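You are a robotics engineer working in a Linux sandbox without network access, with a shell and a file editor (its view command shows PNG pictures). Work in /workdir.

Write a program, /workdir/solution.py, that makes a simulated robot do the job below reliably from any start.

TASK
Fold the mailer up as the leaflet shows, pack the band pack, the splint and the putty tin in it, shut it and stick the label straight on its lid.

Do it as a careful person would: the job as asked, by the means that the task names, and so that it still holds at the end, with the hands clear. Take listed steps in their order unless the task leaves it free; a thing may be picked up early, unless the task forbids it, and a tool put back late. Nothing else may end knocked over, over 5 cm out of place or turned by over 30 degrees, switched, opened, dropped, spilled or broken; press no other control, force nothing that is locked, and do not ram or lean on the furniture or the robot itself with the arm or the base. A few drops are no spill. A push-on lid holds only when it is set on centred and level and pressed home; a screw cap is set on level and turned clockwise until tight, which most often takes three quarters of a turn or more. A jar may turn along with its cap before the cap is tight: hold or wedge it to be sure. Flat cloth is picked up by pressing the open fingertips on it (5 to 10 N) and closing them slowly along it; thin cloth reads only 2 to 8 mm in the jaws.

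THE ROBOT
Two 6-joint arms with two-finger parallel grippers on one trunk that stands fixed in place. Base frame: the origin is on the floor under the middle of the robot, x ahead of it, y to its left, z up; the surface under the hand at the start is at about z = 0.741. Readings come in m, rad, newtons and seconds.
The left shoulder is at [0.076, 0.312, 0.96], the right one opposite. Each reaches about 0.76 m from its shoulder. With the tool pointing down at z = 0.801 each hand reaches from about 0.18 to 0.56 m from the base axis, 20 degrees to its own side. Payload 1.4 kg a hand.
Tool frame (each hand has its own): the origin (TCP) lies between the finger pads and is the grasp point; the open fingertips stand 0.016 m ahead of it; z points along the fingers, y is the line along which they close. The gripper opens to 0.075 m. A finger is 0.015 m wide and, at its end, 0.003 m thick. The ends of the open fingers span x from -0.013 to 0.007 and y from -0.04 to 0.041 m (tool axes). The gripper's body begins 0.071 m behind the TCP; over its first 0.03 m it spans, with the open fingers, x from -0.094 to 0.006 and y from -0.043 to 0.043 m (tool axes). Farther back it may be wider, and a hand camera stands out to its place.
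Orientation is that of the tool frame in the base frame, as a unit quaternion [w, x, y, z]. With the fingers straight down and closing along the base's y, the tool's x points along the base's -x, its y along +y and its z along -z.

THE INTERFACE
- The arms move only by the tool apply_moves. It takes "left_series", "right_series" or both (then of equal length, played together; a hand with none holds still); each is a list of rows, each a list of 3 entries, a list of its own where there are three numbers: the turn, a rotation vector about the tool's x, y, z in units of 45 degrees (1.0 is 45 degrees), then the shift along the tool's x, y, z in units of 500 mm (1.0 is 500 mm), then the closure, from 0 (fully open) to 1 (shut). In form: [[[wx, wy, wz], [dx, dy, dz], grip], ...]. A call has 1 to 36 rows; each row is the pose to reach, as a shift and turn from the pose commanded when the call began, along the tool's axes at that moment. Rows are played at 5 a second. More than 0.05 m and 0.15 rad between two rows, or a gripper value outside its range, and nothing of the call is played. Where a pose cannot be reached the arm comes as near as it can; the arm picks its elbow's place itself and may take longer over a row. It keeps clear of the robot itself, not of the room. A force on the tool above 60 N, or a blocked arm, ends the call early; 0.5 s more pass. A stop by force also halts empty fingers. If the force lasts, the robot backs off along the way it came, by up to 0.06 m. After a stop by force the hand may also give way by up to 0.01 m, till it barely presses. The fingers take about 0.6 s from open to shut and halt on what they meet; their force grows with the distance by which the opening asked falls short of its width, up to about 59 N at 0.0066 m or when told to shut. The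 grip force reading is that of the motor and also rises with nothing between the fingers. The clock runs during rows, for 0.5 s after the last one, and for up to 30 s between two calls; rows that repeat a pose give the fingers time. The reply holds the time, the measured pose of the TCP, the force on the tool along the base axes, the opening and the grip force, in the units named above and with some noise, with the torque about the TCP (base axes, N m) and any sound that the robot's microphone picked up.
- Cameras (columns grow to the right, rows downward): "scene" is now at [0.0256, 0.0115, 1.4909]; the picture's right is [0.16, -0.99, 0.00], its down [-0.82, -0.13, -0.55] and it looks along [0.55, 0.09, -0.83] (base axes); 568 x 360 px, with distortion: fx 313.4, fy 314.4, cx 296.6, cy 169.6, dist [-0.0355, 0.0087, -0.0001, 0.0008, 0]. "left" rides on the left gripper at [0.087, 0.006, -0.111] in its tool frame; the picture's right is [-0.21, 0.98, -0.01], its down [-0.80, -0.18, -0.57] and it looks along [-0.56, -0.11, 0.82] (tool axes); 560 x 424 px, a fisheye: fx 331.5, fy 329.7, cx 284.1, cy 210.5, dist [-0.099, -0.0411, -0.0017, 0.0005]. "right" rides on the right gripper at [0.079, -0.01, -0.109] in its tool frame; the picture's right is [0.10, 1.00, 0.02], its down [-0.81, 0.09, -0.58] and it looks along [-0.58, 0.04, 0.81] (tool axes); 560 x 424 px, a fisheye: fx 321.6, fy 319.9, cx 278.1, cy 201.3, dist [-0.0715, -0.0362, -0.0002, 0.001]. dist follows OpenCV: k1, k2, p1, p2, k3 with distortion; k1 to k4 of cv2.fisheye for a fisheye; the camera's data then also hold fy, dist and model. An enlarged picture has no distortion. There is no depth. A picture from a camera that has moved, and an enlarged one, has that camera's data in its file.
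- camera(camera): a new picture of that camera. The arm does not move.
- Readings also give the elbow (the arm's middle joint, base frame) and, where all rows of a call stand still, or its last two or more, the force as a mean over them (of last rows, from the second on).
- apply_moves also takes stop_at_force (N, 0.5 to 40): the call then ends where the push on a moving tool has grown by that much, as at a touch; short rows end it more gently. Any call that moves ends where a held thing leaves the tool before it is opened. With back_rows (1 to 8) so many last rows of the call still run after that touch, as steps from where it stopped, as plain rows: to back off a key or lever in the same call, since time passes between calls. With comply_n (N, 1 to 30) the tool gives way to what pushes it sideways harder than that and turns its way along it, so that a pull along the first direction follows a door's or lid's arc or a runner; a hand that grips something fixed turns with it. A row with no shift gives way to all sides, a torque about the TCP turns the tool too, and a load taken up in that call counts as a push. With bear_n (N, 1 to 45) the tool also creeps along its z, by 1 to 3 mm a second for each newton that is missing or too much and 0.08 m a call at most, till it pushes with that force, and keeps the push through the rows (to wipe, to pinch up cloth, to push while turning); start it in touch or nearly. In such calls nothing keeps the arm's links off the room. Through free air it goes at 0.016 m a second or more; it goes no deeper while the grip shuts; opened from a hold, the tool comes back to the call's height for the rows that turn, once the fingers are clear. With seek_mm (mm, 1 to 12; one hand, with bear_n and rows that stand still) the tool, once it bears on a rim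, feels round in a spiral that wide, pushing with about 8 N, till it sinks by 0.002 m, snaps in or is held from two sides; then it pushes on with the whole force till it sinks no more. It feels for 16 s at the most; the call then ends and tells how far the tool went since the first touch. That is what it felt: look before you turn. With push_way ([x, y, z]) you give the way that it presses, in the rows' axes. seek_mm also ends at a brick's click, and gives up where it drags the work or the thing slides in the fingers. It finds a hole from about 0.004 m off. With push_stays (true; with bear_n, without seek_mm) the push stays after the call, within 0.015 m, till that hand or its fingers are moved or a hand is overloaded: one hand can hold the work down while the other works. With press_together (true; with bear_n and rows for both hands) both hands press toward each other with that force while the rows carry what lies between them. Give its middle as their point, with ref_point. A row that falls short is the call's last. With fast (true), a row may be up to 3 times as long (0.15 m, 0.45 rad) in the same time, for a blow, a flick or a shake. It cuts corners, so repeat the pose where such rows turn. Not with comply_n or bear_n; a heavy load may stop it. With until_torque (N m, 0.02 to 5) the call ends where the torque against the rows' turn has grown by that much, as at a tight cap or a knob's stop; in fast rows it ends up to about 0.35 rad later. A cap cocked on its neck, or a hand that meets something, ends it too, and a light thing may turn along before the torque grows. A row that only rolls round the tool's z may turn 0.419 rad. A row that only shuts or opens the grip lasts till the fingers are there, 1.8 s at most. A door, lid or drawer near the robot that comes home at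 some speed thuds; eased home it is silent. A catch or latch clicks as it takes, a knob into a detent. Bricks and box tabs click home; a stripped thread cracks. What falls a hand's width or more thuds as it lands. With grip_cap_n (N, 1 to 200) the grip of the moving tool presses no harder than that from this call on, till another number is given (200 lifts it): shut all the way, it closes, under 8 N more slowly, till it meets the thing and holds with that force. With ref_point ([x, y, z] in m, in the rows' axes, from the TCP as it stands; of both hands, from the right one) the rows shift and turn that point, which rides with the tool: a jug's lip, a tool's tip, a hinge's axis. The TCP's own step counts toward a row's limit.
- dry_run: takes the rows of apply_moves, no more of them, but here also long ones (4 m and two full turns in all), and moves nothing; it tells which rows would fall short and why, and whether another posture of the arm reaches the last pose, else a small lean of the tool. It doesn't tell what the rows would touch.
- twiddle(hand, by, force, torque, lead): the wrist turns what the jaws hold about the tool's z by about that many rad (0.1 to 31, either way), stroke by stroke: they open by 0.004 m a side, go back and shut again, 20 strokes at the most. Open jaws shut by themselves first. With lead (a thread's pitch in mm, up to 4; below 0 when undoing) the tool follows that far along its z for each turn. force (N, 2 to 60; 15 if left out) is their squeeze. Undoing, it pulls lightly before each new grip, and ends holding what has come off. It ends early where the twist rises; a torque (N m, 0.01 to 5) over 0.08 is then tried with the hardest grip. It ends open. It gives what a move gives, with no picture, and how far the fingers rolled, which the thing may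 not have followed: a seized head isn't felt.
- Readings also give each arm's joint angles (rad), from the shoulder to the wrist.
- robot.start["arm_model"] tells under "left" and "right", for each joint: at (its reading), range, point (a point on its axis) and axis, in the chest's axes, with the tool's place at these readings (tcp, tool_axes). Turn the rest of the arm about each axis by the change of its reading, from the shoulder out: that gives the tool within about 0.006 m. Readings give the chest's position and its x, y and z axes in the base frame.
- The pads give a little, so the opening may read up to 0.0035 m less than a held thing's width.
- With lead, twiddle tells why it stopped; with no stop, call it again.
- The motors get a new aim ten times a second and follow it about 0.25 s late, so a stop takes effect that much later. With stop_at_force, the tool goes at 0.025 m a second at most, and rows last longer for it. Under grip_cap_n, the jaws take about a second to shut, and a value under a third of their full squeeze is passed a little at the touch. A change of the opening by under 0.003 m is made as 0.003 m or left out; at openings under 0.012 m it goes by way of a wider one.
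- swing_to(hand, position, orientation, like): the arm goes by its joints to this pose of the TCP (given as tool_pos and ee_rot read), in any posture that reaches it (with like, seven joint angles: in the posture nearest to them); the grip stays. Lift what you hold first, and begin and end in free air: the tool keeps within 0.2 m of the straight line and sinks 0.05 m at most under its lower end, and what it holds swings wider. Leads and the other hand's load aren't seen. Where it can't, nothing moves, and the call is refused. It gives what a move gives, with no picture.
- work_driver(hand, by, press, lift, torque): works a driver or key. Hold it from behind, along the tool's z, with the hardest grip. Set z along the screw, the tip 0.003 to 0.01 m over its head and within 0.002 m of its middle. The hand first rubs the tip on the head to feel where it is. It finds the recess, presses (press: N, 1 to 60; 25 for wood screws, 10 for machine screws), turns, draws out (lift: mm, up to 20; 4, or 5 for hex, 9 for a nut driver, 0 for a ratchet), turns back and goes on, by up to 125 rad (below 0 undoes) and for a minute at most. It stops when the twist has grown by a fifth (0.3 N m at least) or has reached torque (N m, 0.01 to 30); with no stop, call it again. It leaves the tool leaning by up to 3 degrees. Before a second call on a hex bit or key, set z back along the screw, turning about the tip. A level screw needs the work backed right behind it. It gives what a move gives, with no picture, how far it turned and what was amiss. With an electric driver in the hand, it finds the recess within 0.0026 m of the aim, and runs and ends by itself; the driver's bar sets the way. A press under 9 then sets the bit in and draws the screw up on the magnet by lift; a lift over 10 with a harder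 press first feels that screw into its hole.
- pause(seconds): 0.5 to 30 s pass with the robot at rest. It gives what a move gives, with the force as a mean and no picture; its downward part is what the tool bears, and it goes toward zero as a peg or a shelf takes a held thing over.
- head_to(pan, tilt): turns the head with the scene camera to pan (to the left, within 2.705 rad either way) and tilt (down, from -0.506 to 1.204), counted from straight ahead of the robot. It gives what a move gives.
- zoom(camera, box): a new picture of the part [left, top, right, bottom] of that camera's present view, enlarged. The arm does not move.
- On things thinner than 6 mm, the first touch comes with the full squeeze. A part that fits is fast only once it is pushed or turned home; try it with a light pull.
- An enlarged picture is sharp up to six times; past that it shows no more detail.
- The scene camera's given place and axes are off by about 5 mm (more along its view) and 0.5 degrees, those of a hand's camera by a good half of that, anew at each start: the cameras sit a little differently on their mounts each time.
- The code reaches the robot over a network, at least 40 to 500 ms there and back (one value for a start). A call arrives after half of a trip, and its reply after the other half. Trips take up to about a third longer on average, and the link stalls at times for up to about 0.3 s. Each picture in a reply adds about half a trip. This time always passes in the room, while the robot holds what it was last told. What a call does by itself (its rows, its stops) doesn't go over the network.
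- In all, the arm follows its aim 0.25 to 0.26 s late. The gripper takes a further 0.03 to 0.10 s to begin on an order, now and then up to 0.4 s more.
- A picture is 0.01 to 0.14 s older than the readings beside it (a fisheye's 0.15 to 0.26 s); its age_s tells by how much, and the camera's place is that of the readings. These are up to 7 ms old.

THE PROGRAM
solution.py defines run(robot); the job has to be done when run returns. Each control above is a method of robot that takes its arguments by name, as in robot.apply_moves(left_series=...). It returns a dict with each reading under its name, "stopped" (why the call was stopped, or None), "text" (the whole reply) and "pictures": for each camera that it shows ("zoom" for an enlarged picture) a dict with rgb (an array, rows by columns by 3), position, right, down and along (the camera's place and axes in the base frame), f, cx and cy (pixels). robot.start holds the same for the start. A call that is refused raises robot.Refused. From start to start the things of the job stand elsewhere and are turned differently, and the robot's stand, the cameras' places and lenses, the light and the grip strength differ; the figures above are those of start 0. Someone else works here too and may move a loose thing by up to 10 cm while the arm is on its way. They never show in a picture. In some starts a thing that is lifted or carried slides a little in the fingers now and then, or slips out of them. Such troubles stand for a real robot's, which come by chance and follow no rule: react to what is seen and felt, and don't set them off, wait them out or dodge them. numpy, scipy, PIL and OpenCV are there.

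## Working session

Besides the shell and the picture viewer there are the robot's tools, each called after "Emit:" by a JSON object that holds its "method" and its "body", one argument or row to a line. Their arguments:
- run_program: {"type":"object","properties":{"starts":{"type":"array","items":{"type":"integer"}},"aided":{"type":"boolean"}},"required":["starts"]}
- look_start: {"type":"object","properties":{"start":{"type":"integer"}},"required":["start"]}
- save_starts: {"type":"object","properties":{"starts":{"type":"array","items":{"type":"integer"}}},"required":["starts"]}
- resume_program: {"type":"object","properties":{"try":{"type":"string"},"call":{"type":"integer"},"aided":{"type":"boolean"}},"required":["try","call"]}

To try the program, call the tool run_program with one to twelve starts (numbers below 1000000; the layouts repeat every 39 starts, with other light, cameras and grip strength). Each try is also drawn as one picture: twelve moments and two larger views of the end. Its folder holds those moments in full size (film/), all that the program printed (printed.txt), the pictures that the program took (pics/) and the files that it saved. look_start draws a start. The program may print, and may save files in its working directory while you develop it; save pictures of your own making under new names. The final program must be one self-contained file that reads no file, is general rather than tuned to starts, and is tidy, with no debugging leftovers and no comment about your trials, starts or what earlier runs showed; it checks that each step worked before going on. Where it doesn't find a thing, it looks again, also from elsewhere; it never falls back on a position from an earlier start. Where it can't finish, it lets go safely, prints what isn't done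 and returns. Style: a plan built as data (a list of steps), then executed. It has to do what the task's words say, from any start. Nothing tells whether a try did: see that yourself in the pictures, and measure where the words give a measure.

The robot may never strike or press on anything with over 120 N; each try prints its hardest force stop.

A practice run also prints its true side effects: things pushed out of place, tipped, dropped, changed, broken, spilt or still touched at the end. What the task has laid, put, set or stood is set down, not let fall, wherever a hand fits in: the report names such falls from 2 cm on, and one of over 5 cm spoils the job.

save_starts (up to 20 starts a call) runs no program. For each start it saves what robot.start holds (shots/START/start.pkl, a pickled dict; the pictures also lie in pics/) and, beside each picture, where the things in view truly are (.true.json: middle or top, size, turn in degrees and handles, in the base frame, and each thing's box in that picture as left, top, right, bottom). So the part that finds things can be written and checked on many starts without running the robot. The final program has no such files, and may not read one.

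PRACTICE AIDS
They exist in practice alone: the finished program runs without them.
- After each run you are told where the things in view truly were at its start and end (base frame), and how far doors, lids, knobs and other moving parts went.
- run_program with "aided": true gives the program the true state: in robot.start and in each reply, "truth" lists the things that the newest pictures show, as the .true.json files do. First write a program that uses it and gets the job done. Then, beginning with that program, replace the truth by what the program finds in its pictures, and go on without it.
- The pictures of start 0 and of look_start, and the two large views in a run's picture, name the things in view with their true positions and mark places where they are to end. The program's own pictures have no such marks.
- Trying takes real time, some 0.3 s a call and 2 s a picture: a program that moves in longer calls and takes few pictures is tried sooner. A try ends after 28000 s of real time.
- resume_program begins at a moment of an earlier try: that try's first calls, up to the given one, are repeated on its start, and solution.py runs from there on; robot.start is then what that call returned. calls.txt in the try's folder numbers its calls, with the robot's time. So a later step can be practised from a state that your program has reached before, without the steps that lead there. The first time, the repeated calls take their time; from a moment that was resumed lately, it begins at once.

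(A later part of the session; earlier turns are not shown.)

```bash
cd /workdir && cat tools/cal1.py; cat tools/cal2.py | head -40; ls runs | head -20 | tr '\n' ' '; du -sh runs; ls runs/107_start12 runs/107_start12/pics | head -30 | tr '\n' ' '; cat runs/107_start12/pics/335_zoom.json | tr -d ' \n'
```

```text
import sys,pickle; sys.path[:0]=['src','tools']
from core import *; from mont import mont
exec(open('src/blank.py').read())
from scipy.optimize import least_squares
np.set_printoptions(precision=1,suppress=True,linewidth=170)
pts=[];nrm=[]
polys=[(p[3][:,:2]*1000).astype('f4') for p in PANELS.values()]
for n,(par,pt,ax,o) in PANELS.items():
    for a,b in zip(o,np.roll(o,-1,0)):
        L=np.linalg.norm(b-a);k=int(L/0.006)
        for i in range(k):
            p=a+(b-a)*(i+.5)/k;nn=cross(unit(b-a),EZ)
            if any(cv2.pointPolygonTest(q,tuple((p+nn*d)[:2]*1000),False)>=0 for q in polys for d in (0.002,0.005,0.01)): continue
            if abs(p[0])>0.233 and 0.018<abs(p[1])<0.046: continue
            pts.append(p+[0,0,0.0015]);nrm.append(nn)
pts=np.array(pts);nrm=np.array(nrm)
def teal(rgb):
    f=cv2.GaussianBlur(rgb.astype('f4'),(0,0),0.7)+6
    return np.log((f[...,1]+f[...,2])/2/f[...,0]),f.mean(2)
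def fit(v,M,draw=None):
    t,g=teal(v.rgb);hi=np.percentile(t,93);lo=np.percentile(t,20);th=(hi+lo)/2
    tab=np.percentile(g[t<lo+0.05],60)
    P=apply(M,pts);Pn=apply(M,pts+nrm*0.002);T=v.pose.copy()
    for rng in [40,40,30,20,12,8,5,4,4]:
        u=v.project(P,T);n=v.project(Pn,T)-u;n/=np.linalg.norm(n,axis=1)[:,None]+1e-9
        s=np.arange(-rng-2,rng+2.1,0.5);px=u[:,None]+n[:,None]*s[:,None]
        prof=np.clip((sample(t,px)-lo)/(hi-lo),-.1,1.1);gp=sample(g,px)
        d=prof[:,:-8]-prof[:,8:];ok=(prof[:,:-8]>0.55)&(prof[:,8:]<0.3)&(gp[:,8:]>0.6*tab)
        red=sample(cv2.GaussianBlur(v.rgb[...,0].astype('f4'),(0,0),0.7),px);gr=red[:,5:-3]-red[:,3:-5]
        sc=np.where(ok,gr,0)*np.exp(-0.5*(s[4:-4]/rng)**2);k=sc.argmax(1);good=(sc.max(1)>0)&v.inside(u,3)
        kk=np.clip(k[:,None]+np.arange(-2,3),0,gr.shape[1]-1);w=np.maximum(np.take_along_axis(gr,kk,1),1e-3)**2
        off=(s[4:-4][kk]*w).sum(1)/w.sum(1)
        tgt=(u+n*off[:,None])[good];ng=n[good];Pg=P[good]
        def place(x): return v.pose@pose(rot(x[:3]),x[3:])
        f=lambda x:np.concatenate([((v.project(Pg,place(x))-tgt)*ng).sum(1)/(rng/6),x[:3]/0.05,x[3:]/0.01])
        D=inverse(v.pose)@T
        res=least_squares(f,np.r_[rotvec(D[:3,:3]),D[:3,3]],loss='cauchy');T=place(res.x)
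    e=res.fun[:-6]*rng/6
    if draw is not None:
        im=v.rgb[...,::-1].copy()
        for p in v.project(P,T): cv2.circle(im,(int(round(p[0])),int(round(p[1]))),1,(0,0,255),-1)
        draw.append(im)
    return T,(Pg[abs(e)<1.5],tgt[abs(e)<1.5],ng[abs(e)<1.5]),np.median(abs(e))
if __name__=='__main__':
  out={}
  for st in [25,0,12]:
    L=pickle.load(open(f'runs/005_start{st}/log.pkl','rb'))
    x,y,a=np.load('tmp/poses.npy')[st];m=[t for t in L[1]['r']['truth'] if t['name']=='mailer'][0]
    z=(m['centre'][2]+sum(m['foot_top_z']))/3-0.0015
    M=pose(rot(EZ*a),[x,y,z]);ims=[]
    for l in L:
        d=dict(l['pic'] if l['hand'] else l['zoom']);d['rgb']=cv2.imdecode(d['rgb'],1);v=View(d)
        T,obs,e=fit(v,M,ims)
        if l['hand']:
            R=read_pose(l['r'],l['hand']);Tt=T@inverse(v.pose)@R
            print(st,l['hand'],len(obs[0]),'%.2f'%e,'dp',(Tt[:3,3]-R[:3,3])*1000,'rot base',rotvec(Tt[:3,:3]@R[:3,:3].T)/DEG,'tool',rotvec(R[:3,:3].T@Tt[:3,:3])/DEG)
            v.rgb=None
            out.setdefault((st,l['hand']),[]).append((l['r'],l['cmd'],v,obs,T,e))
        else: print('scene',(T[:3,3]-v.pose[:3,3])*1000,rotvec(T[:3,:3]@v.pose[:3,:3].T)/DEG,e)
    mont(ims[:20],f'tmp/c{st}.jpg',5,0.65)
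  pickle.dump(out,open('tmp/cal.pkl','wb'))
import sys,pickle; sys.path[:0]=['src','tools']
from core import *
from scipy.optimize import least_squares
np.set_printoptions(precision=2,suppress=True,linewidth=190)
D=pickle.load(open('tmp/cal.pkl','rb'))
def grav(h,q):
    T,P,A=forward(h,q)
    ms=[((P[1]+P[2])/2,1.24,1),((P[2]+P[3])/2,0.85,2),((P[3]+P[4])/2,0.46,3),(P[4],0.35,4),(apply(T,[-0.044,0,-0.095]),0.6,5)]
    return np.array([sum(A[j]@np.cross(p-P[j],[0,0,-9.81*m]) for p,m,k in ms if k>=j) for j in range(6)])
for key,L in D.items():
    h=key[1]
    Rs=[read_pose(l[0],h) for l in L];qs=[solve_arm(h,R)[0] for R in Rs];gs=[grav(h,q) for q in qs]
    qc=[solve_arm(h,l[1])[0] for l in L]
    mounts=[inverse(R)@l[2].pose for R,l in zip(Rs,L)]
    mount=pose(Rotation.from_matrix([m[:3,:3] for m in mounts]).mean().as_matrix(),np.mean([m[:3,3] for m in mounts],0))
    if key==(25,'left'): print('mount sd',np.std([m[:3,3] for m in mounts],0)*1000,np.std([rotvec(mount[:3,:3].T@m[:3,:3]) for m in mounts],0)/DEG)
    qs=[solve_arm(h,l[2].pose@inverse(mount))[0] for l in L]
    for name,use in [('off',[0]),('off+mount',[0,1]),('+grav',[0,1,2]),('+gravsign',[0,1,3]),('+both',[0,1,2,3]),('+base',[0,1,4]),('+dir',[0,1,5]),('all',[0,1,2,3,4,5])]:
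        def res(x):
            X=np.zeros((6,6));X[use]=x.reshape(-1,6);out=[]
            for q,g,l,c in zip(qs,gs,L,qc):
                T=pose(rot(X[4,:3]),X[4,3:]*.1)@forward(h,q+X[0]+X[2]*g/[1,5,5,1,1,1]+X[3]*np.tanh(g/0.1)+X[5]*np.tanh((c-q)/0.002))[0]@pose(rot(X[1,:3]),X[1,3:]*.1)
                Tt=l[4]@inverse(mount)
                out.append(np.r_[(T[:3,3]-Tt[:3,3])*1000,rotvec(T[:3,:3]@Tt[:3,:3].T)/DEG*3])
            return np.r_[np.ravel(out),x/0.05]
        r=least_squares(res,np.zeros(6*len(use)));e=r.fun[:96].reshape(-1,6)
        print(key,name.ljust(10),np.sqrt((e**2).mean(0))/[1,1,1,3,3,3],r.x/DEG if name in('off+mount','+base','+grav') else '')
003_start25 004_start25 005_start0 005_start12 005_start25 006_start12 007_start12 008_start12 009_start12 010_start12 011_start12 012_start12 013_start12 014_start0 014_start12 015_start12 016_start12 017_start12 018_start12 019_start12 772M	runs
runs/107_start12: calls.txt film film.png log.txt pics printed.txt solution.py  runs/107_start12/pics: 293_zoom.json 293_zoom.png 295_left.json 295_left.png 296_right.json 296_right.png 297_scene.json 297_scene.png 301_zoom.json 301_zoom.png 302_scene.json 302_scene.png 317_zoom.json 317_zoom.png 335_zoom.json 335_zoom.png 339_zoom.json 339_zoom.png 352_zoom.json 352_zoom.png {"position":[0.0238,0.0021,1.4879],"right":[0.0309,-0.9995,0.0],"down":[-0.8549,-0.0264,-0.5181],"along":[0.5178,0.016,-0.8553],"f":681.0,"cx":308.7,"cy":148.9,"age_s":0.119}
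```

```bash
cd /workdir && grep -n "def run" -A48 runs/005_start12/solution.py | cut -c1-200; python3 -c "
import cv2;print(cv2.imread('runs/107_start12/pics/335_zoom.png').shape)
im=cv2.imread('tmp/c12.jpg');print(im.shape);cv2.imwrite('tmp/m.jpg',cv2.resize(im,None,fx=.6,fy=.6,interpolation=cv2.INTER_AREA))"
```

```text
206:def run(robot):
207-    rng=np.random.default_rng(0)
208-    log=[]
209-    m=[t for t in robot.start['truth'] if t['name']=='mailer'][0]; c=np.array(m['centre'])
210-    park={'left':pose(axes(-EZ,-EX),[0.25,0.48,0.98]),'right':pose(axes(-EZ,-EX),[0.25,-0.48,0.98])}
211-    for h in HANDS: robot.swing_to(hand=h,position=list(park[h][:3,3]),orientation=quaternion(park[h]))
212-    sc=View(robot.camera(camera='scene')['pictures']['scene'])
213-    def zoom(p,w):
214-        u=sc.project(p);return robot.zoom(camera='scene',box=[int(u[0]-w),int(u[1]-w*.63),int(u[0]+w),int(u[1]+w*.63)])['pictures']['zoom']
215-    log.append(dict(hand=None,zoom=zoom(c+[0.05,0,0],115)))
216-    for h in HANDS:
217-        n=0
218-        while n<16:
219-            tilt=rng.uniform(0,60)*DEG;az=rng.uniform(0,6.28)
220-            z=[math.sin(tilt)*math.cos(az),math.sin(tilt)*math.sin(az),-math.cos(tilt)]
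221-            a=rng.uniform(0,6.28)
222-            R=axes(z,[math.cos(a),math.sin(a),0])
223-            look=R@[-0.57,0,0.82]
224-            if look[2]>-0.6: continue
225-            hgt=rng.uniform(0.07,0.14)
226-            p=c+[0.03,0,0]+rng.normal(0,0.04,3)*[1,1,0]+look*hgt/look[2]
227-            T=pose(R,p);q,mg=solve_arm(h,T)
228-            if mg<0.1: continue
229-            try: r=robot.swing_to(hand=h,position=[float(v) for v in p],orientation=quaternion(T),like=reading_from_joints(h,q))
230-            except robot.Refused as e: print('refused',e);continue
231-            r=robot.pause(seconds=0.5)
232-            qq=joints_from_reading(h,r[h+'_joint angles'])
233-            print(h,n,np.round(qq-q,3),np.round(gap(read_pose(r,h),T),4),np.round(gap(read_pose(r,h),forward(h,qq)[0]),4))
234-            pic=robot.camera(camera=h)['pictures'][h]
235-            log.append(dict(hand=h,r=r,cmd=T,pic=pic,zoom=zoom(apply(T,[0,0,-0.04]),62)))
236-            n+=1
237-        robot.swing_to(hand=h,position=list(park[h][:3,3]),orientation=quaternion(park[h]))
238-    for l in log:
239-        for k in ('pic','zoom'):
240-            if k in l: l[k]['rgb']=cv2.imencode('.jpg',l[k]['rgb'],[1,97])[1]
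241-    pickle.dump(log,open('log.pkl','wb'))
(357, 568, 3)
(1104, 1845, 3)
```

View /workdir/tmp/m.jpg

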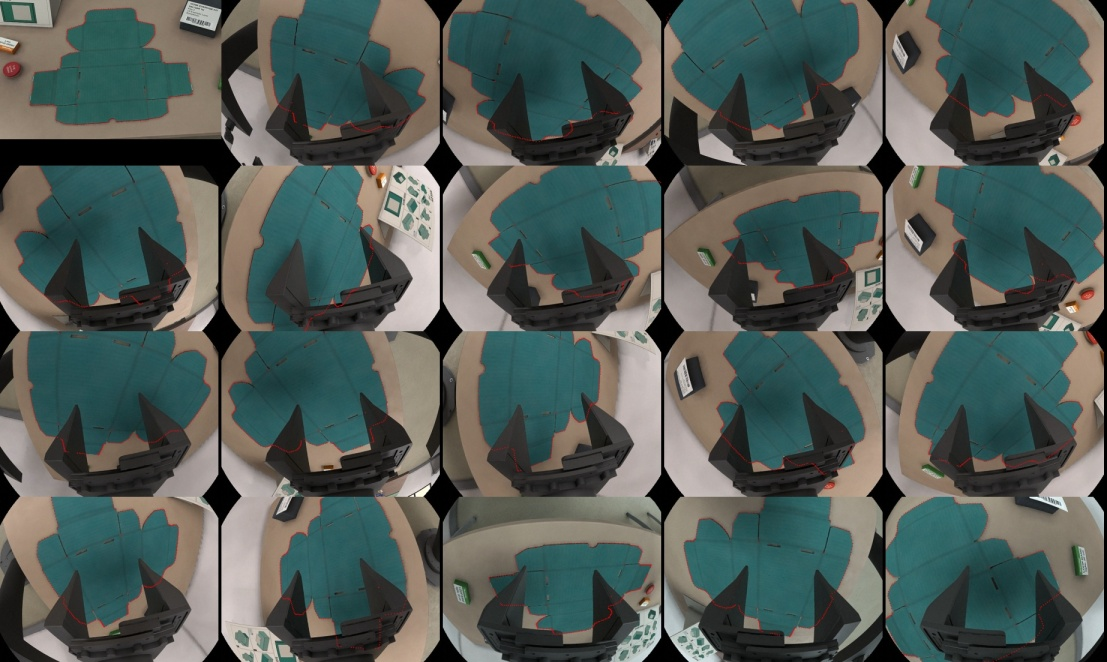

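View /workdir/runs/107_start12/pics/302_scene.png

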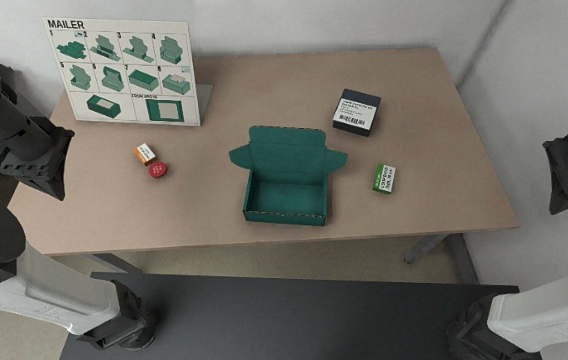

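```bash
cd /workdir && cat > tools/looks.py <<'E'
"""collects (picture, truth) pairs of the LOOK lines in old runs"""
import glob,re,json,pickle,os
out=[]
for d in sorted(glob.glob('runs/*')):
    if not os.path.exists(d+'/log.txt'): continue
    L=[l for l in open(d+'/log.txt') if l.startswith('LOOK')]
    Z=[f for f in sorted(glob.glob(d+'/pics/*zoom.json')) if abs(json.load(open(f))['position'][2]-1.49)<.05]
    fs=[json.load(open(f))['f'] for f in Z]
    if not L or not Z: continue
    Z=[z for z,f in zip(Z,fs) if f<min(fs)*1.05]
    if len(Z)!=len(L): continue
    for z,l in zip(Z,L):
        m=re.search(r'M\[(.*?)\] (-?\d+) t\d+ \|(.*)',l)
        if m: out.append((z[:-5],[float(v) for v in m[1].split(',')]+[float(m[2])],m[3].strip()))
pickle.dump(out,open('tmp/looks.pkl','wb'));print(len(out))
seen=set()
for i,(z,M,a) in enumerate(out):
    key=(z.split('_')[1][:7],tuple((w.replace('~','=').split('=')[0],round(float(w.replace('~','=').split('=')[1])/30)) for w in a.split()))
    if key not in seen and i%3==0: print(i,z[5:16],re.sub(r'(Lbe|Lfe|Rbe|Rfe)~\d+ ?','',a))
    seen.add(key)
E
python3 tools/looks.py | cut -c1-130
```

```text
14
0 043_start12 Lw~9
3 045_start12 F=6
9 065_start12 B~83.8 F~85.6 Lbe=82.2 Lfe=83.6 Li=65.3 Lo=51.8 Lt=35.3 Lw=16.5 .2 .4
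```

```bash
cd /workdir && cat > tmp/t2.py <<'E'
import sys;sys.path.insert(0,'/workdir/tools')
from layouts import *
np.set_printoptions(formatter={'float':lambda v:'%.2f'%v})
rows={k:[] for k in ('card','table','tin','label')};acc={'band pack':[],'splint':[]}
for st in range(40):
    b=bench(st);v=View(b.rig.robot.start['pictures']['scene']);f=v.rgb.astype('f4')
    def col(P): return sample(f,v.project(P)[None])[0]
    def feat(c): c=c+6;return np.stack([np.log(c[...,1]/c[...,0]),np.log(c[...,2]/c[...,0]),c.mean(-1)/100],-1)
    c=feat(col(apply(b.mailer,np.vstack(list(PANEL_POINTS.values())))));rows['card'].append(np.median(c[c[:,0]>.3],0))
    g=np.array([(x,y,b.mailer[2,3]) for x in np.arange(.3,.7,.02) for y in np.arange(-.5,.5,.02)]);c=feat(col(g));rows['table'].append(np.median(c[(c[:,1]<-.12)&(c[:,2]>.5)],0))
    rows['tin'].append(np.median(feat(col(box_points(b.items[TIN].place,b.items[TIN].size*(.6,.6,1),.01))),0))
    c=feat(col(box_points(b.label,(.1,.08,.0001),.01)));rows['label'].append(np.median(c[c[:,2]>=np.percentile(c[:,2],70)],0))
for k,r in rows.items():
    print(k,*[np.percentile(np.array(r)[:,j],[0,10,50,90,100]) for j in range(3)])
E
python3 tmp/t2.py
```

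```text
card [0.49 0.52 0.59 0.69 0.75] [0.41 0.45 0.57 0.68 0.78] [0.59 0.69 0.81 0.96 1.05]
table [-0.31 -0.22 -0.14 -0.06 -0.02] [-0.63 -0.48 -0.36 -0.27 -0.23] [0.83 0.98 1.20 1.40 1.73]
tin [-0.99 -0.85 -0.68 -0.05 0.05] [-1.63 -1.11 -0.82 -0.14 0.03] [0.32 0.55 0.87 1.18 1.36]
label [-0.11 -0.07 -0.01 0.03 0.11] [-0.23 -0.15 -0.05 0.01 0.09] [0.38 0.65 1.73 2.23 2.41]
```

```bash
cd /workdir && cat > src/slide.py <<'E'


# ---------------------------------------------------------------- moving the mailer

# Pairs of opposite edges of the flat blank (mm) between which two hands can squeeze it.
EDGE_PAIRS = np.array([[(-157, 86), (157, 86)], [(-157, -86), (157, -86)], [(-145.7, 197), (145.7, 197)],
                       [(-233.7, 0), (233.7, 0)], [(-45, -124.5), (-45, 300)], [(45, -124.5), (45, 300)]])


def carried_along(bench, stop, frames, **more):
    """The same stop with the mailer at each of these poses."""
    return [replace(stop, poses=step @ stop.poses, force=step[:3, :3] @ stop.force, without=tuple(PANELS), **more)
            for step in inverse(bench.mailer) @ frames]


def squeezing(bench, edge, opposite, frames):
    """Stops that set shut fingertips on the table beside an edge of the blank and push on it all along a way."""
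    out = np.append(unit(edge - opposite), 0)
    like = both(near(1, out, 35, True), near(2, -EZ, 55))

    def stop(off, high=0, push=0, press=0):
        return touch(np.append(edge, high) + off * out, EZ, like, turns=TURNS[TURNS[:, :, 2] @ out > -0.25],
                     force=-push * out - press * EZ, speed=0.05)

    return ([stop(17, 25), stop(17), stop(17, 0, 0, 3)] + carried_along(bench, stop(4, 0, 3.5, 3), frames)
            + [carried_along(bench, last, frames[-1:])[0] for last in (stop(8, 0, 0, 1), stop(17, 25))])


def slide(bench, frames):
    """Slides the flat blank along a way between the fingertips of both hands, as far as they can go with it."""
    for count in range(len(frames), 1, -1):
        found = []
        for pair in EDGE_PAIRS:
            edges = pair[np.argsort(-pair @ frames[count // 2][1, :2])]
            with contextlib.suppress(Trouble):
                strokes = [bench.plan(hand, squeezing(bench, *edges[::-SIDE[hand]], frames[:count])) for hand in HANDS]
                room = bench.room("left", other=(bench.pushed(strokes[1]), 1))
                if room.from_robot(np.array(bench.pushed(strokes[0])), 1).min() > 0:
                    found.append(strokes)
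        if found:
            strokes = min(found, key=lambda strokes: sum(stroke.cost for stroke in strokes))
            bench.play(*[bench.begin(stroke) for stroke in strokes])
            bench.mailer = frames[count - 1]
            return
    raise Trouble("the hands cannot get at the blank's edges")


def drag(bench, frames):
    """Takes the mailer along a way by its standing front wall."""
    hand = nearer_hands(frames[len(frames) // 2])[0]
    grasp = astride("front", 0, -96, bench.angles, [bench.angles["front"]], 90 + SIDE[hand] * np.arange(-10, 41, 10))
    stroke = bench.plan(hand, carried_along(bench, grasp, frames, speed=0.05))
    bench.clamp(hand, stroke.poses[0], 0)
    del bench.holds[hand]
    bench.play(stroke)
    bench.holds[hand], bench.mailer = (stroke.poses[-1], np.zeros(3)), frames[-1]
E
python3 - <<'E'
s=open('/workdir/src/work.py').read()
s=s.replace('''    poses: np.ndarray

    def __getitem__''','''    poses: np.ndarray
    cost: float = 0.0

    def __getitem__''')
s=s.replace('''        poses, _, stops = min(found, key=lambda entry: entry[1])
        return Stroke(hand, stops, poses)''','''        poses, cost, stops = min(found, key=lambda entry: entry[1])
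        return Stroke(hand, stops, poses, cost)''')
s=s.replace('''    def clamp(self, grasp, *strokes, press):
        """Holds the mailer by a panel with the hand that these strokes leave free."""
        hand = OTHER[strokes[0].hand]
        T = self.holding_pose(hand, grasp, strokes, press)
''','''    def clamp(self, hand, T, press):
        """Holds the mailer by a panel."""
''')
s=s.replace("min(1, 0.165 / gap(T, pushing(hand, T, -press * EZ))[0])","0.165 / max(0.165, gap(T, pushing(hand, T, -press * EZ))[0])")
open('/workdir/src/work.py','w').write(s)
s=open('/workdir/src/shut.py').read()
s=s.replace("bench.clamp(either(grasps), stroke, press=18)","bench.clamp(OTHER[hand], bench.holding_pose(OTHER[hand], either(grasps), [stroke], 18), 18)")
open('/workdir/src/shut.py','w').write(s)
s=open('/workdir/exp/dev.py').read()
s=s.replace("_clamp(self,g,*a,**k);h=OTHER[a[0].hand];","_clamp(self,g,*a,**k);h=g;")
open('/workdir/exp/dev.py','w').write(s)
E
cat > exp/e52.py <<'E'
import pickle
for _h in HANDS: PARKED[_h]=pose(axes((0.2,0.62*SIDE[_h],-0.72),(0,0,-1)),(0.3,-0.41*SIDE[_h],1.0))
DATA=[]
_state=state
def state(b,tag,*hands):
    global tstr
    t=tstr;tstr=lambda r:'';_state(b,tag,*hands);tstr=t
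show=lambda *a:0
def look(b,tag='',**fake):
    b.step_back();guess=(b.mailer,dict(b.angles));TRUE_ANGLES.update({k:v for k,v in b.angles.items() if k!='floor'})
    if FAKE: b.angles.update({k.replace('_',' '):v for k,v in fake.items()});log('plan',tag);return
    rs=[shot(b,(0,30,40),125)];R=b.rig.robot
    for h in HANDS:
        a=b.arms[h];v=View(R.start['pictures'][h]);u=v.project(apply(b.mailer,[0,.02,.06]),a.at@a.camera_mount());w=135
        u=np.clip(u,[w+1,w*.75+1],[559-w,423-w*.75]);rs.append(R.zoom(camera=h,box=[int(u[0]-w),int(u[1]-w*.75),int(u[0]+w),int(u[1]+w*.75)]));take_truth(rs[-1])
    tr=[t for r in rs for t in r.get('truth',[])];log(f'LOOK {tag} [{b.rig.reply["time_s"]:.0f}s]',tstr({'truth':tr}))
    P=[dict(r['pictures']['zoom']) for r in rs]
    for p in P: p['rgb']=cv2.imencode('.png',p['rgb'])[1]
    DATA.append(dict(tag=tag,pics=P,truth={t['name']:t for t in tr},angles=dict(TRUE_ANGLES),guess=guess,cams=[b.arms[h].at@b.arms[h].camera_mount() for h in HANDS]));pickle.dump(DATA,open('data.pkl','wb'));sync(b)
@guarded
def run(robot):
    b=stored_bench(robot,st=None);A=b.angles;WHY[0]=0
    def step(tag,done,f,*a,fakes=({},)*3):
        for k,fk in enumerate(fakes):
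            if done(): return
            try: f(b,k//2,*a)
            except Trouble as e: log('Trouble',tag,e)
            look(b,tag,**fk)
        if not done(): raise Trouble(tag)
    look(b,'start');goal=level(.41,.05,b.mailer[2,3],-90*DEG)
    if not FAKE or 1:
        slide(b,blend(b.mailer,level(.39,.08,b.mailer[2,3],-60*DEG),np.linspace(0,1,5)));look(b,'slid')
        slide(b,blend(b.mailer,goal,np.linspace(0,1,5)));look(b,'slid')
    step('front',lambda:A['front']>75,raise_front,fakes=(dict(front=15),dict(front=88),{},{}))
    step('back',lambda:A['back']>75,raise_back,fakes=(dict(left_wing=15),dict(back=64),dict(back=88),{},{}))
    for e in ('left back ear','left front ear','right back ear','right front ear'): step(e,lambda:A[e]>65,fold_ear,e)
    for h in HANDS: step('side '+h,lambda:A[h+' outer']>30,raise_side,h,fakes=({h+'_inner':18,h+'_top':4},{},{},{}))
    roll_side(b,0,'left');look(b,'roll')
    for h in HANDS: step('lock '+h,lambda:A[h+' outer']>85,lambda b,k,h:lock_side(b,next(n),h),h,fakes=({},)*4) if (n:=iter(range(9))) else 0
    for n in ITEMS:
        if FAKE: pack(b,0,n);b.items[n].place=b.mailer@seats(b,n)[0][0];look(b,n)
        else:
            step(n,lambda:(take_truth(robot.camera(camera='scene')),sync(b),is_packed(b,n))[-1],pack,n)
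    step('wings',lambda:min(A['left wing'],A['right wing'])>40,bend_wings)
    step('tuck',lambda:A['tuck']>85,fold_tuck)
    for h in HANDS: step('wing',lambda:A[h+' wing']>90,fold_wing,h)
    step('lid',lambda:A['lid']>86,shut_lid)
    stick_label(b,0);look(b,'label');log(TRUTH['label'])
E
for s in 0 12 25; do M='{}' sh f.sh e52 $s | grep -v "^plan"; done
```

```text
 cpu 0.03439164161682129
  File "/workdir/tools/fake.py", line 35, in <module>
  File "/workdir/solution.py", line 1653, in run
  File "/workdir/solution.py", line 1726, in run
  File "/workdir/solution.py", line 964, in slide
    strokes = [bench.plan(hand, squeezing(bench, *edges[::-SIDE[hand]], frames[:count])) for hand in HANDS]
  File "/workdir/solution.py", line 1670, in _why_planned
    try: return _plan2(self,hand,*choices,**k)
  File "/workdir/solution.py", line 1639, in _planned
    t=time.process_time();s=_plan(self,*a,**k);show(self,s.poses[::2]);return s
  File "/workdir/solution.py", line 780, in plan
    found.append((*plan_stroke(self.mailer, stops, (self.room(hand, stop.angles, stop.without, other)
  File "/workdir/solution.py", line 531, in plan_stroke
  File "/workdir/solution.py", line 780, in <genexpr>
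    found.append((*plan_stroke(self.mailer, stops, (self.room(hand, stop.angles, stop.without, other)
  File "/workdir/solution.py", line 768, in room
  File "/workdir/solution.py", line 324, in raised_points
ValueError: need at least one array to concatenate
 cpu 0.038213491439819336
  File "/workdir/tools/fake.py", line 35, in <module>
  File "/workdir/solution.py", line 1653, in run
  File "/workdir/solution.py", line 1726, in run
  File "/workdir/solution.py", line 964, in slide
    strokes = [bench.plan(hand, squeezing(bench, *edges[::-SIDE[hand]], frames[:count])) for hand in HANDS]
  File "/workdir/solution.py", line 1670, in _why_planned
    try: return _plan2(self,hand,*choices,**k)
  File "/workdir/solution.py", line 1639, in _planned
    t=time.process_time();s=_plan(self,*a,**k);show(self,s.poses[::2]);return s
  File "/workdir/solution.py", line 780, in plan
    found.append((*plan_stroke(self.mailer, stops, (self.room(hand, stop.angles, stop.without, other)
  File "/workdir/solution.py", line 531, in plan_stroke
  File "/workdir/solution.py", line 780, in <genexpr>
    found.append((*plan_stroke(self.mailer, stops, (self.room(hand, stop.angles, stop.without, other)
  File "/workdir/solution.py", line 768, in room
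  File "/workdir/solution.py", line 324, in raised_points
ValueError: need at least one array to concatenate
 cpu 0.03247499465942383
  File "/workdir/tools/fake.py", line 35, in <module>
  File "/workdir/solution.py", line 1653, in run
  File "/workdir/solution.py", line 1726, in run
  File "/workdir/solution.py", line 964, in slide
    strokes = [bench.plan(hand, squeezing(bench, *edges[::-SIDE[hand]], frames[:count])) for hand in HANDS]
  File "/workdir/solution.py", line 1670, in _why_planned
    try: return _plan2(self,hand,*choices,**k)
  File "/workdir/solution.py", line 1639, in _planned
    t=time.process_time();s=_plan(self,*a,**k);show(self,s.poses[::2]);return s
  File "/workdir/solution.py", line 780, in plan
    found.append((*plan_stroke(self.mailer, stops, (self.room(hand, stop.angles, stop.without, other)
  File "/workdir/solution.py", line 531, in plan_stroke
  File "/workdir/solution.py", line 780, in <genexpr>
    found.append((*plan_stroke(self.mailer, stops, (self.room(hand, stop.angles, stop.without, other)
  File "/workdir/solution.py", line 768, in room
  File "/workdir/solution.py", line 324, in raised_points
ValueError: need at least one array to concatenate
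```

```bash
cd /workdir && sed -i 's/without=tuple(PANELS), \*\*more/without=tuple(PANELS)[1:], **more/' src/slide.py && cat > f.sh <<'E'
cd /workdir; sh b.sh $1 && N=9000 python3 tools/fake.py ${2:-12} 2>&1 | grep -E "why|plan|Trouble|Error|cpu|, in " | cut -c1-330 | tail -n ${T:-12}
E
for s in 0 12 25; do M='{}' T=50 sh f.sh e52 $s | grep -v "^plan" | tail -5; done
```

```text
  File "/workdir/solution.py", line 794, in travel
  File "/workdir/solution.py", line 689, in follow
  File "/workdir/solution.py", line 706, in play
  File "/workdir/tools/fake.py", line 22, in apply_moves
AssertionError: (np.float64(0.020972954537148276), np.float64(0.15024382689765706))
  File "/workdir/solution.py", line 794, in travel
  File "/workdir/solution.py", line 689, in follow
  File "/workdir/solution.py", line 706, in play
  File "/workdir/tools/fake.py", line 22, in apply_moves
AssertionError: (np.float64(0.021250057239279904), np.float64(0.15603590268501782))
  File "/workdir/solution.py", line 794, in travel
  File "/workdir/solution.py", line 689, in follow
  File "/workdir/solution.py", line 706, in play
  File "/workdir/tools/fake.py", line 22, in apply_moves
AssertionError: (np.float64(0.022211401185785042), np.float64(0.1525354679875228))
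```

```bash
cd /workdir && M='{}' T=50 sh f.sh e52 12 | grep -v "^plan" | head -8; cat > tmp/t1.py <<'E'
import sys;sys.path.insert(0,'/workdir/tools')
from layouts import *
for h in HANDS: print(solve_arm(h,PARKED[h])[0]/DEG, solve_arm(h,PARKED[h])[1])
best=[]
for p in [(x,y,z) for x in (.25,.3,.35,.4) for y in (.38,.42) for z in (.96,1.0)]:
    T=pose(TURNS,p);q,r=solve_arm('left',T);c=apply(T,[.086,0,-.11]);d=np.einsum('ni,nij->nj',unit(np.array([.41,.04,.8])-c),TURNS)
    off=np.arccos(d@unit([-.25,0,1]))/DEG;ok=(r>.4)
    k=np.argmin(np.where(ok,off,999));best.append((round(off[k]),p,TURNS[k][:,2]*100,TURNS[k][:,0]*100,q[k]/DEG))
for b in best[::2]: print(*b)
E
python3 tmp/t1.py
```

```text
 cpu 1.206298589706421
  File "/workdir/tools/fake.py", line 35, in <module>
  File "/workdir/solution.py", line 1653, in run
  File "/workdir/solution.py", line 1727, in run
  File "/workdir/solution.py", line 1704, in look
  File "/workdir/solution.py", line 891, in step_back
  File "/workdir/solution.py", line 794, in travel
  File "/workdir/solution.py", line 689, in follow
[41 8 6 96 38 119] -0.13707899848112093
[-41 8 6 96 -38 -119] -0.13707899848112093
24 (0.25, 0.38, 0.96) [61 -35 -71] [-46 57 -68] [46 -30 46 61 43 86]
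28 (0.25, 0.42, 0.96) [61 -35 -71] [-61 35 -71] [55 -17 38 64 45 83]
18 (0.3, 0.38, 0.96) [65 -65 -41] [46 -9 88] [60 11 44 65 62 -72]
30 (0.3, 0.42, 0.96) [70 -40 -59] [-36 51 -78] [50 -15 40 51 53 88]
23 (0.35, 0.38, 0.96) [57 -57 -59] [-22 58 -78] [36 -6 33 51 53 90]
24 (0.35, 0.42, 0.96) [65 -65 -41] [46 -9 88] [55 19 31 61 64 -82]
21 (0.4, 0.38, 0.96) [40 -70 -59] [51 -36 78] [40 22 18 64 53 -88]
29 (0.4, 0.42, 0.96) [57 -57 -59] [-22 58 -78] [37 8 19 52 53 91]
```

```bash
cd /workdir && sed -i 's/^for _h in HANDS: PARKED.*/for _h in HANDS: PARKED[_h]=pose(axes((0.62,0.42*SIDE[_h],-0.66),(0,0,-1)),(0.31,-0.42*SIDE[_h],0.98))/' exp/e52.py && for s in 0 12 25; do M='{}' T=50 sh f.sh e52 $s | grep -v "^plan" | tail -5; done
```

```text
Trouble back the left hand has no room at stop 1 of its stroke
Trouble lock left ['run', 'step']
 cpu 18.212613105773926
Trouble lock left ['run', 'step']
 cpu 20.51264786720276
Trouble back the left hand has no room at stop 1 of its stroke
Trouble lock left ['run', 'step']
 cpu 20.87931776046753
```

```bash
cd /workdir && python3 - <<'E'
s=open('exp/e52.py').read()
s=s.replace('''    if not FAKE or 1:
''','''    spots=[(.33,.47),(.43,.5),(.53,.52)]
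    for n in ITEMS*2:
        take_truth(robot.camera(camera='scene'));FAKE or sync(b);x,y,_=apply(inverse(goal),b.items[n].place[:3,3])
        if -.34<x<0 and .08<y<.34:
            p=[p for p in spots if all(math.dist(p,i.place[:2,3])>.095 for i in b.items.values())][0];T=level(*p,goal[2,3],.4)
            st=plan_carrying(b,n,[turned(inverse(b.mailer)@T,0,30,-30)],20)
            if st: carry(b,n,st);b.items[n].place=T
            else: hook(b,n)
            look(b,'aside '+n)
    if not FAKE or 1:
''')
s=s.replace("        if not done(): raise Trouble(tag)","        if not done() and not FAKE: raise Trouble(tag)\n        if FAKE and tag[:4]=='lock': A.update(side_angles(a[0],90,180),front=89,back=89)")
open('exp/e52.py','w').write(s)
E
for s in 0 12 25; do M='{}' T=50 sh f.sh e52 $s | grep -v "^plan" | tail -5; done
```

```text
  File "/workdir/solution.py", line 1653, in run
  File "/workdir/solution.py", line 1745, in run
  File "/workdir/solution.py", line 1387, in pack
  File "/workdir/solution.py", line 1369, in carry
KeyError: 'splint'
 cpu 28.01956796646118
  File "/workdir/solution.py", line 1653, in run
  File "/workdir/solution.py", line 1745, in run
  File "/workdir/solution.py", line 1387, in pack
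  File "/workdir/solution.py", line 1369, in carry
KeyError: 'splint'
```

```bash
cd /workdir && sed -i 's/    del bench.things\[name\]/    bench.things.pop(name, None)/' src/pack.py && sh b.sh e52
```

```text
(no output)
```

Emit:
{"method": "run_program", "body": {
  "starts": [0,12,25],
  "aided": true
}}

```text
start 0: the program ran to its end; ended at 679 s after 294 calls; force stops 1, the hardest at 61 N; side effects: none; picture: runs/108_start0/film.png
truly, at the start (base frame, m): mailer middle [0.407, -0.007, 0.742], turned -87.0 degrees; band pack middle [0.591, 0.289, 0.75], turned 86.0 degrees; mailer inside top [0.411, -0.006, 0.744], turned -87.0 degrees; splint middle [0.506, 0.372, 0.75], turned -136.0 degrees; putty tin middle [0.495, -0.28, 0.751], turned 84.0 degrees; label middle [0.784, -0.195, 0.816], turned -46.0 degrees; mailer right front ear middle [0.322, -0.139, 0.742], turned to -0.0 degrees (shut 90.0, open 0.0); mailer front wall middle [0.314, -0.011, 0.742], turned to 0.0 degrees (shut 90.0, open 0.0); mailer right outer wall middle [0.414, -0.141, 0.742], turned to 0.0 degrees (shut 90.0, open 0.0); mailer right wall top middle [0.416, -0.176, 0.742], turned to 0.0 degrees (shut 90.0, open 0.0); mailer right inner wall middle [0.418, -0.21, 0.742], turned to 0.0 degrees (shut 90.0, open 0.0); mailer right back ear middle [0.505, -0.129, 0.742], turned to 0.0 degrees (shut 90.0, open 0.0); mailer back wall middle [0.5, -0.002, 0.742], turned to -0.0 degrees (shut 90.0, open 0.0); mailer left front ear middle [0.309, 0.116, 0.742], turned to -0.0 degrees (shut 90.0, open 0.0); mailer left outer wall middle [0.4, 0.128, 0.742], turned to 0.0 degrees (shut 90.0, open 0.0); mailer right lid wing middle [0.598, -0.112,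 0.742], turned to 0.0 degrees (shut 90.0, open 0.0)
truly, at the end (base frame, m): mailer middle [0.408, 0.069, 0.742], turned -74.0 degrees; band pack middle [0.431, 0.499, 0.75], turned 23.0 degrees; mailer inside top [0.412, 0.07, 0.744], turned -74.0 degrees; splint middle [0.334, 0.471, 0.75], turned -157.0 degrees; putty tin middle [0.495, -0.28, 0.751], turned 84.0 degrees; label middle [0.784, -0.195, 0.816], turned -46.0 degrees; mailer left lid wing middle [0.442, 0.187, 0.868], turned to 58.2 degrees (shut 90.0, open 0.0); mailer left wall top middle [0.371, 0.199, 0.8], turned to 18.7 degrees (shut 90.0, open 0.0); mailer left inner wall middle [0.378, 0.172, 0.815], turned to 79.5 degrees (shut 90.0, open 0.0); mailer left outer wall middle [0.375, 0.183, 0.77], turned to 60.1 degrees (shut 90.0, open 0.0); mailer left back ear middle [0.418, 0.179, 0.777], turned to 81.8 degrees (shut 90.0, open 0.0); mailer left front ear middle [0.342, 0.157, 0.776], turned to 82.6 degrees (shut 90.0, open 0.0); mailer tuck flap middle [0.506, 0.097, 0.949], turned to 0.0 degrees (shut 90.0, open 0.0); mailer lid middle [0.489, 0.092, 0.863], turned to -1.2 degrees (shut 90.0, open 0.0); mailer right inner wall middle [0.45, -0.08, 0.825], turned to 31.3 degrees (shut 90.0, open 0.0); mailer right wall top middle [0.448, -0.074, 0.792], turned to 2.8 degrees (shut 90.0, open 0.0)
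truly, parts that move: mailer right front ear turns from 90 (shut) to 0 (open) degrees: -0 at the start, -18.1 to 145 on the way, 82 at the end; mailer front wall turns from 90 (shut) to 0 (open) degrees: 0 at the start, 0 to 142.8 on the way, 81.1 at the end; mailer right outer wall turns from 90 (shut) to 0 (open) degrees: 0 at the start, 0 to 90.6 on the way, 47.9 at the end; mailer right wall top turns from 90 (shut) to 0 (open) degrees: 0 at the start, 0 to 13.5 on the way, 2.8 at the end; mailer right inner wall turns from 90 (shut) to 0 (open) degrees: 0 at the start, 0 to 56.9 on the way, 31.3 at the end; mailer right back ear turns from 90 (shut) to 0 (open) degrees: 0 at the start, -22 to 143.6 on the way, 82.3 at the end; mailer back wall turns from 90 (shut) to 0 (open) degrees: -0 at the start, -0 to 145.4 on the way, 79.7 at the end; mailer left front ear turns from 90 (shut) to 0 (open) degrees: -0 at the start, -18.1 to 146.4 on the way, 82.6 at the end

start 12: the program ran to its end; ended at 868 s after 350 calls; force stops 0; side effects: none; picture: runs/108_start12/film.png
truly, at the start (base frame, m): mailer middle [0.45, 0.119, 0.736], turned -84.0 degrees; band pack middle [0.473, -0.23, 0.743], turned -16.0 degrees; mailer inside top [0.454, 0.119, 0.737], turned -84.0 degrees; splint middle [0.573, 0.466, 0.744], turned 74.0 degrees; putty tin middle [0.482, 0.424, 0.743], turned 27.0 degrees; label middle [0.66, -0.149, 0.809], turned -109.0 degrees; mailer right front ear middle [0.372, -0.017, 0.736], turned to -0.0 degrees (shut 90.0, open 0.0); mailer right wall top middle [0.468, -0.05, 0.736], turned to 0.0 degrees (shut 90.0, open 0.0); mailer right inner wall middle [0.472, -0.084, 0.736], turned to 0.0 degrees (shut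 90.0, open 0.0); mailer right outer wall middle [0.464, -0.015, 0.736], turned to 0.0 degrees (shut 90.0, open 0.0); mailer front wall middle [0.358, 0.109, 0.736], turned to 0.0 degrees (shut 90.0, open 0.0); mailer right back ear middle [0.555, 0.002, 0.736], turned to 0.0 degrees (shut 90.0, open 0.0); mailer back wall middle [0.543, 0.129, 0.736], turned to -0.0 degrees (shut 90.0, open 0.0); mailer left front ear middle [0.346, 0.236, 0.736], turned to -0.0 degrees (shut 90.0, open 0.0); mailer left inner wall middle [0.429, 0.322, 0.736], turned to 0.0 degrees (shut 90.0, open 0.0); mailer right lid wing middle [0.647, 0.024, 0.736], turned to 0.0 degrees (shut 90.0, open 0.0)
truly, at the end (base frame, m): mailer middle [0.44, 0.026, 0.736], turned -78.0 degrees; band pack middle [0.438, 0.07, 0.746], turned 12.0 degrees; mailer inside top [0.443, 0.027, 0.737], turned -78.0 degrees; splint middle [0.458, -0.028, 0.747], turned 12.0 degrees; putty tin middle [0.45, 0.021, 0.746], turned 12.0 degrees; label middle [0.66, -0.149, 0.809], turned -109.0 degrees; mailer left lid wing middle [0.47, 0.15, 0.86], turned to 17.2 degrees (shut 90.0, open 0.0); mailer left wall top middle [0.418, 0.124, 0.799], turned to 80.1 degrees (shut 90.0, open 0.0); mailer left outer wall middle [0.418, 0.128, 0.767], turned to 89.6 degrees (shut 90.0, open 0.0); mailer left front ear middle [0.385, 0.117, 0.766], turned to 89.5 degrees (shut 90.0, open 0.0); mailer left inner wall middle [0.419, 0.121, 0.769], turned to 99.2 degrees (shut 90.0, open 0.0); mailer left back ear middle [0.452, 0.132, 0.766], turned to 89.5 degrees (shut 90.0, open 0.0); mailer right front ear middle [0.427, -0.079, 0.766], turned to 89.5 degrees (shut 90.0, open 0.0); mailer right wall top middle [0.461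, -0.072, 0.799], turned to 80.8 degrees (shut 90.0, open 0.0); mailer tuck flap middle [0.502, 0.04, 0.946], turned to 0.0 degrees (shut 90.0, open 0.0); mailer right lid wing middle [0.525, -0.073, 0.86], turned to 1.2 degrees (shut 90.0, open 0.0)
truly, parts that move: mailer right front ear turns from 90 (shut) to 0 (open) degrees: -0 at the start, -21.1 to 151.9 on the way, 89.5 at the end; mailer right wall top turns from 90 (shut) to 0 (open) degrees: 0 at the start, 0 to 81.3 on the way, 80.8 at the end; mailer right inner wall turns from 90 (shut) to 0 (open) degrees: 0 at the start, 0 to 129.5 on the way, 98.5 at the end; mailer right outer wall turns from 90 (shut) to 0 (open) degrees: 0 at the start, -2.6 to 90.5 on the way, 89.6 at the end; mailer front wall turns from 90 (shut) to 0 (open) degrees: 0 at the start, 0 to 143.9 on the way, 89.3 at the end; mailer right back ear turns from 90 (shut) to 0 (open) degrees: 0 at the start, -24.1 to 144.4 on the way, 89.5 at the end; mailer back wall turns from 90 (shut) to 0 (open) degrees: -0 at the start, -0 to 146.2 on the way, 89.3 at the end; mailer left front ear turns from 90 (shut) to 0 (open) degrees: -0 at the start, -21.1 to 143.6 on the way, 89.5 at the end

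start 25: the program ran to its end; ended at 363 s after 147 calls; force stops 0; side effects: kit band on the floor; picture: runs/108_start25/film.png
truly, at the start (base frame, m): mailer middle [0.447, 0.078, 0.742], turned -120.0 degrees; band pack middle [0.415, 0.291, 0.749], turned 13.0 degrees; mailer inside top [0.451, 0.076, 0.743], turned -120.0 degrees; splint middle [0.636, 0.293, 0.748], turned -41.0 degrees; putty tin middle [0.621, -0.255, 0.749], turned 63.0 degrees; label middle [0.739, -0.16, 0.815], turned -96.0 degrees; mailer left front ear middle [0.43, 0.234, 0.742], turned to -0.0 degrees (shut 90.0, open 0.0); mailer right inner wall middle [0.347, -0.099, 0.742], turned to 0.0 degrees (shut 90.0, open 0.0); mailer right wall top middle [0.364, -0.07, 0.742], turned to 0.0 degrees (shut 90.0, open 0.0)
truly, at the end (base frame, m): mailer middle [0.412, 0.024, 0.742], turned -90.0 degrees; band pack middle [0.285, 0.427, 0.009], turned 118.0 degrees; mailer inside top [0.416, 0.024, 0.743], turned -90.0 degrees; splint middle [0.329, 0.467, 0.748], turned 24.0 degrees; putty tin middle [0.621, -0.255, 0.749], turned 63.0 degrees; label middle [0.739, -0.16, 0.815], turned -96.0 degrees; mailer left inner wall middle [0.412, 0.228, 0.742], turned to 0.0 degrees (shut 90.0, open 0.0); mailer left front ear middle [0.345, 0.151, 0.771], turned to -5.1 degrees (shut 90.0, open 0.0); mailer left wall top middle [0.412, 0.194, 0.742], turned to -0.0 degrees (shut 90.0, open 0.0); mailer right inner wall middle [0.411, -0.18, 0.742], turned to 0.0 degrees (shut 90.0, open 0.0); mailer left outer wall middle [0.412, 0.159, 0.742], turned to 0.0 degrees (shut 90.0, open 0.0); mailer right wall top middle [0.412, -0.146, 0.742], turned to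 0.0 degrees (shut 90.0, open 0.0); mailer right front ear middle [0.345, -0.103, 0.771], turned to -5.1 degrees (shut 90.0, open 0.0); mailer right outer wall middle [0.412, -0.111, 0.742], turned to 0.0 degrees (shut 90.0, open 0.0); mailer left back ear middle [0.504, 0.151, 0.742], turned to 0.1 degrees (shut 90.0, open 0.0); mailer right back ear middle [0.503, -0.104, 0.742], turned to 0.1 degrees (shut 90.0, open 0.0)
truly, parts that move: mailer left front ear turns from 90 (shut) to 0 (open) degrees: -0 at the start, -16.3 to -0 on the way, -5.1 at the end; mailer right inner wall turns from 90 (shut) to 0 (open) degrees: 0 at the start, 0 to 0 on the way, 0 at the end; mailer right wall top turns from 90 (shut) to 0 (open) degrees: 0 at the start, 0 to 0 on the way, 0 at the end; mailer left inner wall turns from 90 (shut) to 0 (open) degrees: 0 at the start, 0 to 0 on the way, 0 at the end; mailer left wall top turns from 90 (shut) to 0 (open) degrees: 0 at the start, 0 to 0 on the way, -0 at the end; mailer front wall turns from 90 (shut) to 0 (open) degrees: 0 at the start, 0 to 142.1 on the way, 84.2 at the end; mailer left outer wall turns from 90 (shut) to 0 (open) degrees: 0 at the start, 0 to 0.1 on the way, 0 at the end; mailer right back ear turns from 90 (shut) to 0 (open) degrees: 0 at the start, 0 to 0.1 on the way, 0.1 at the end
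```

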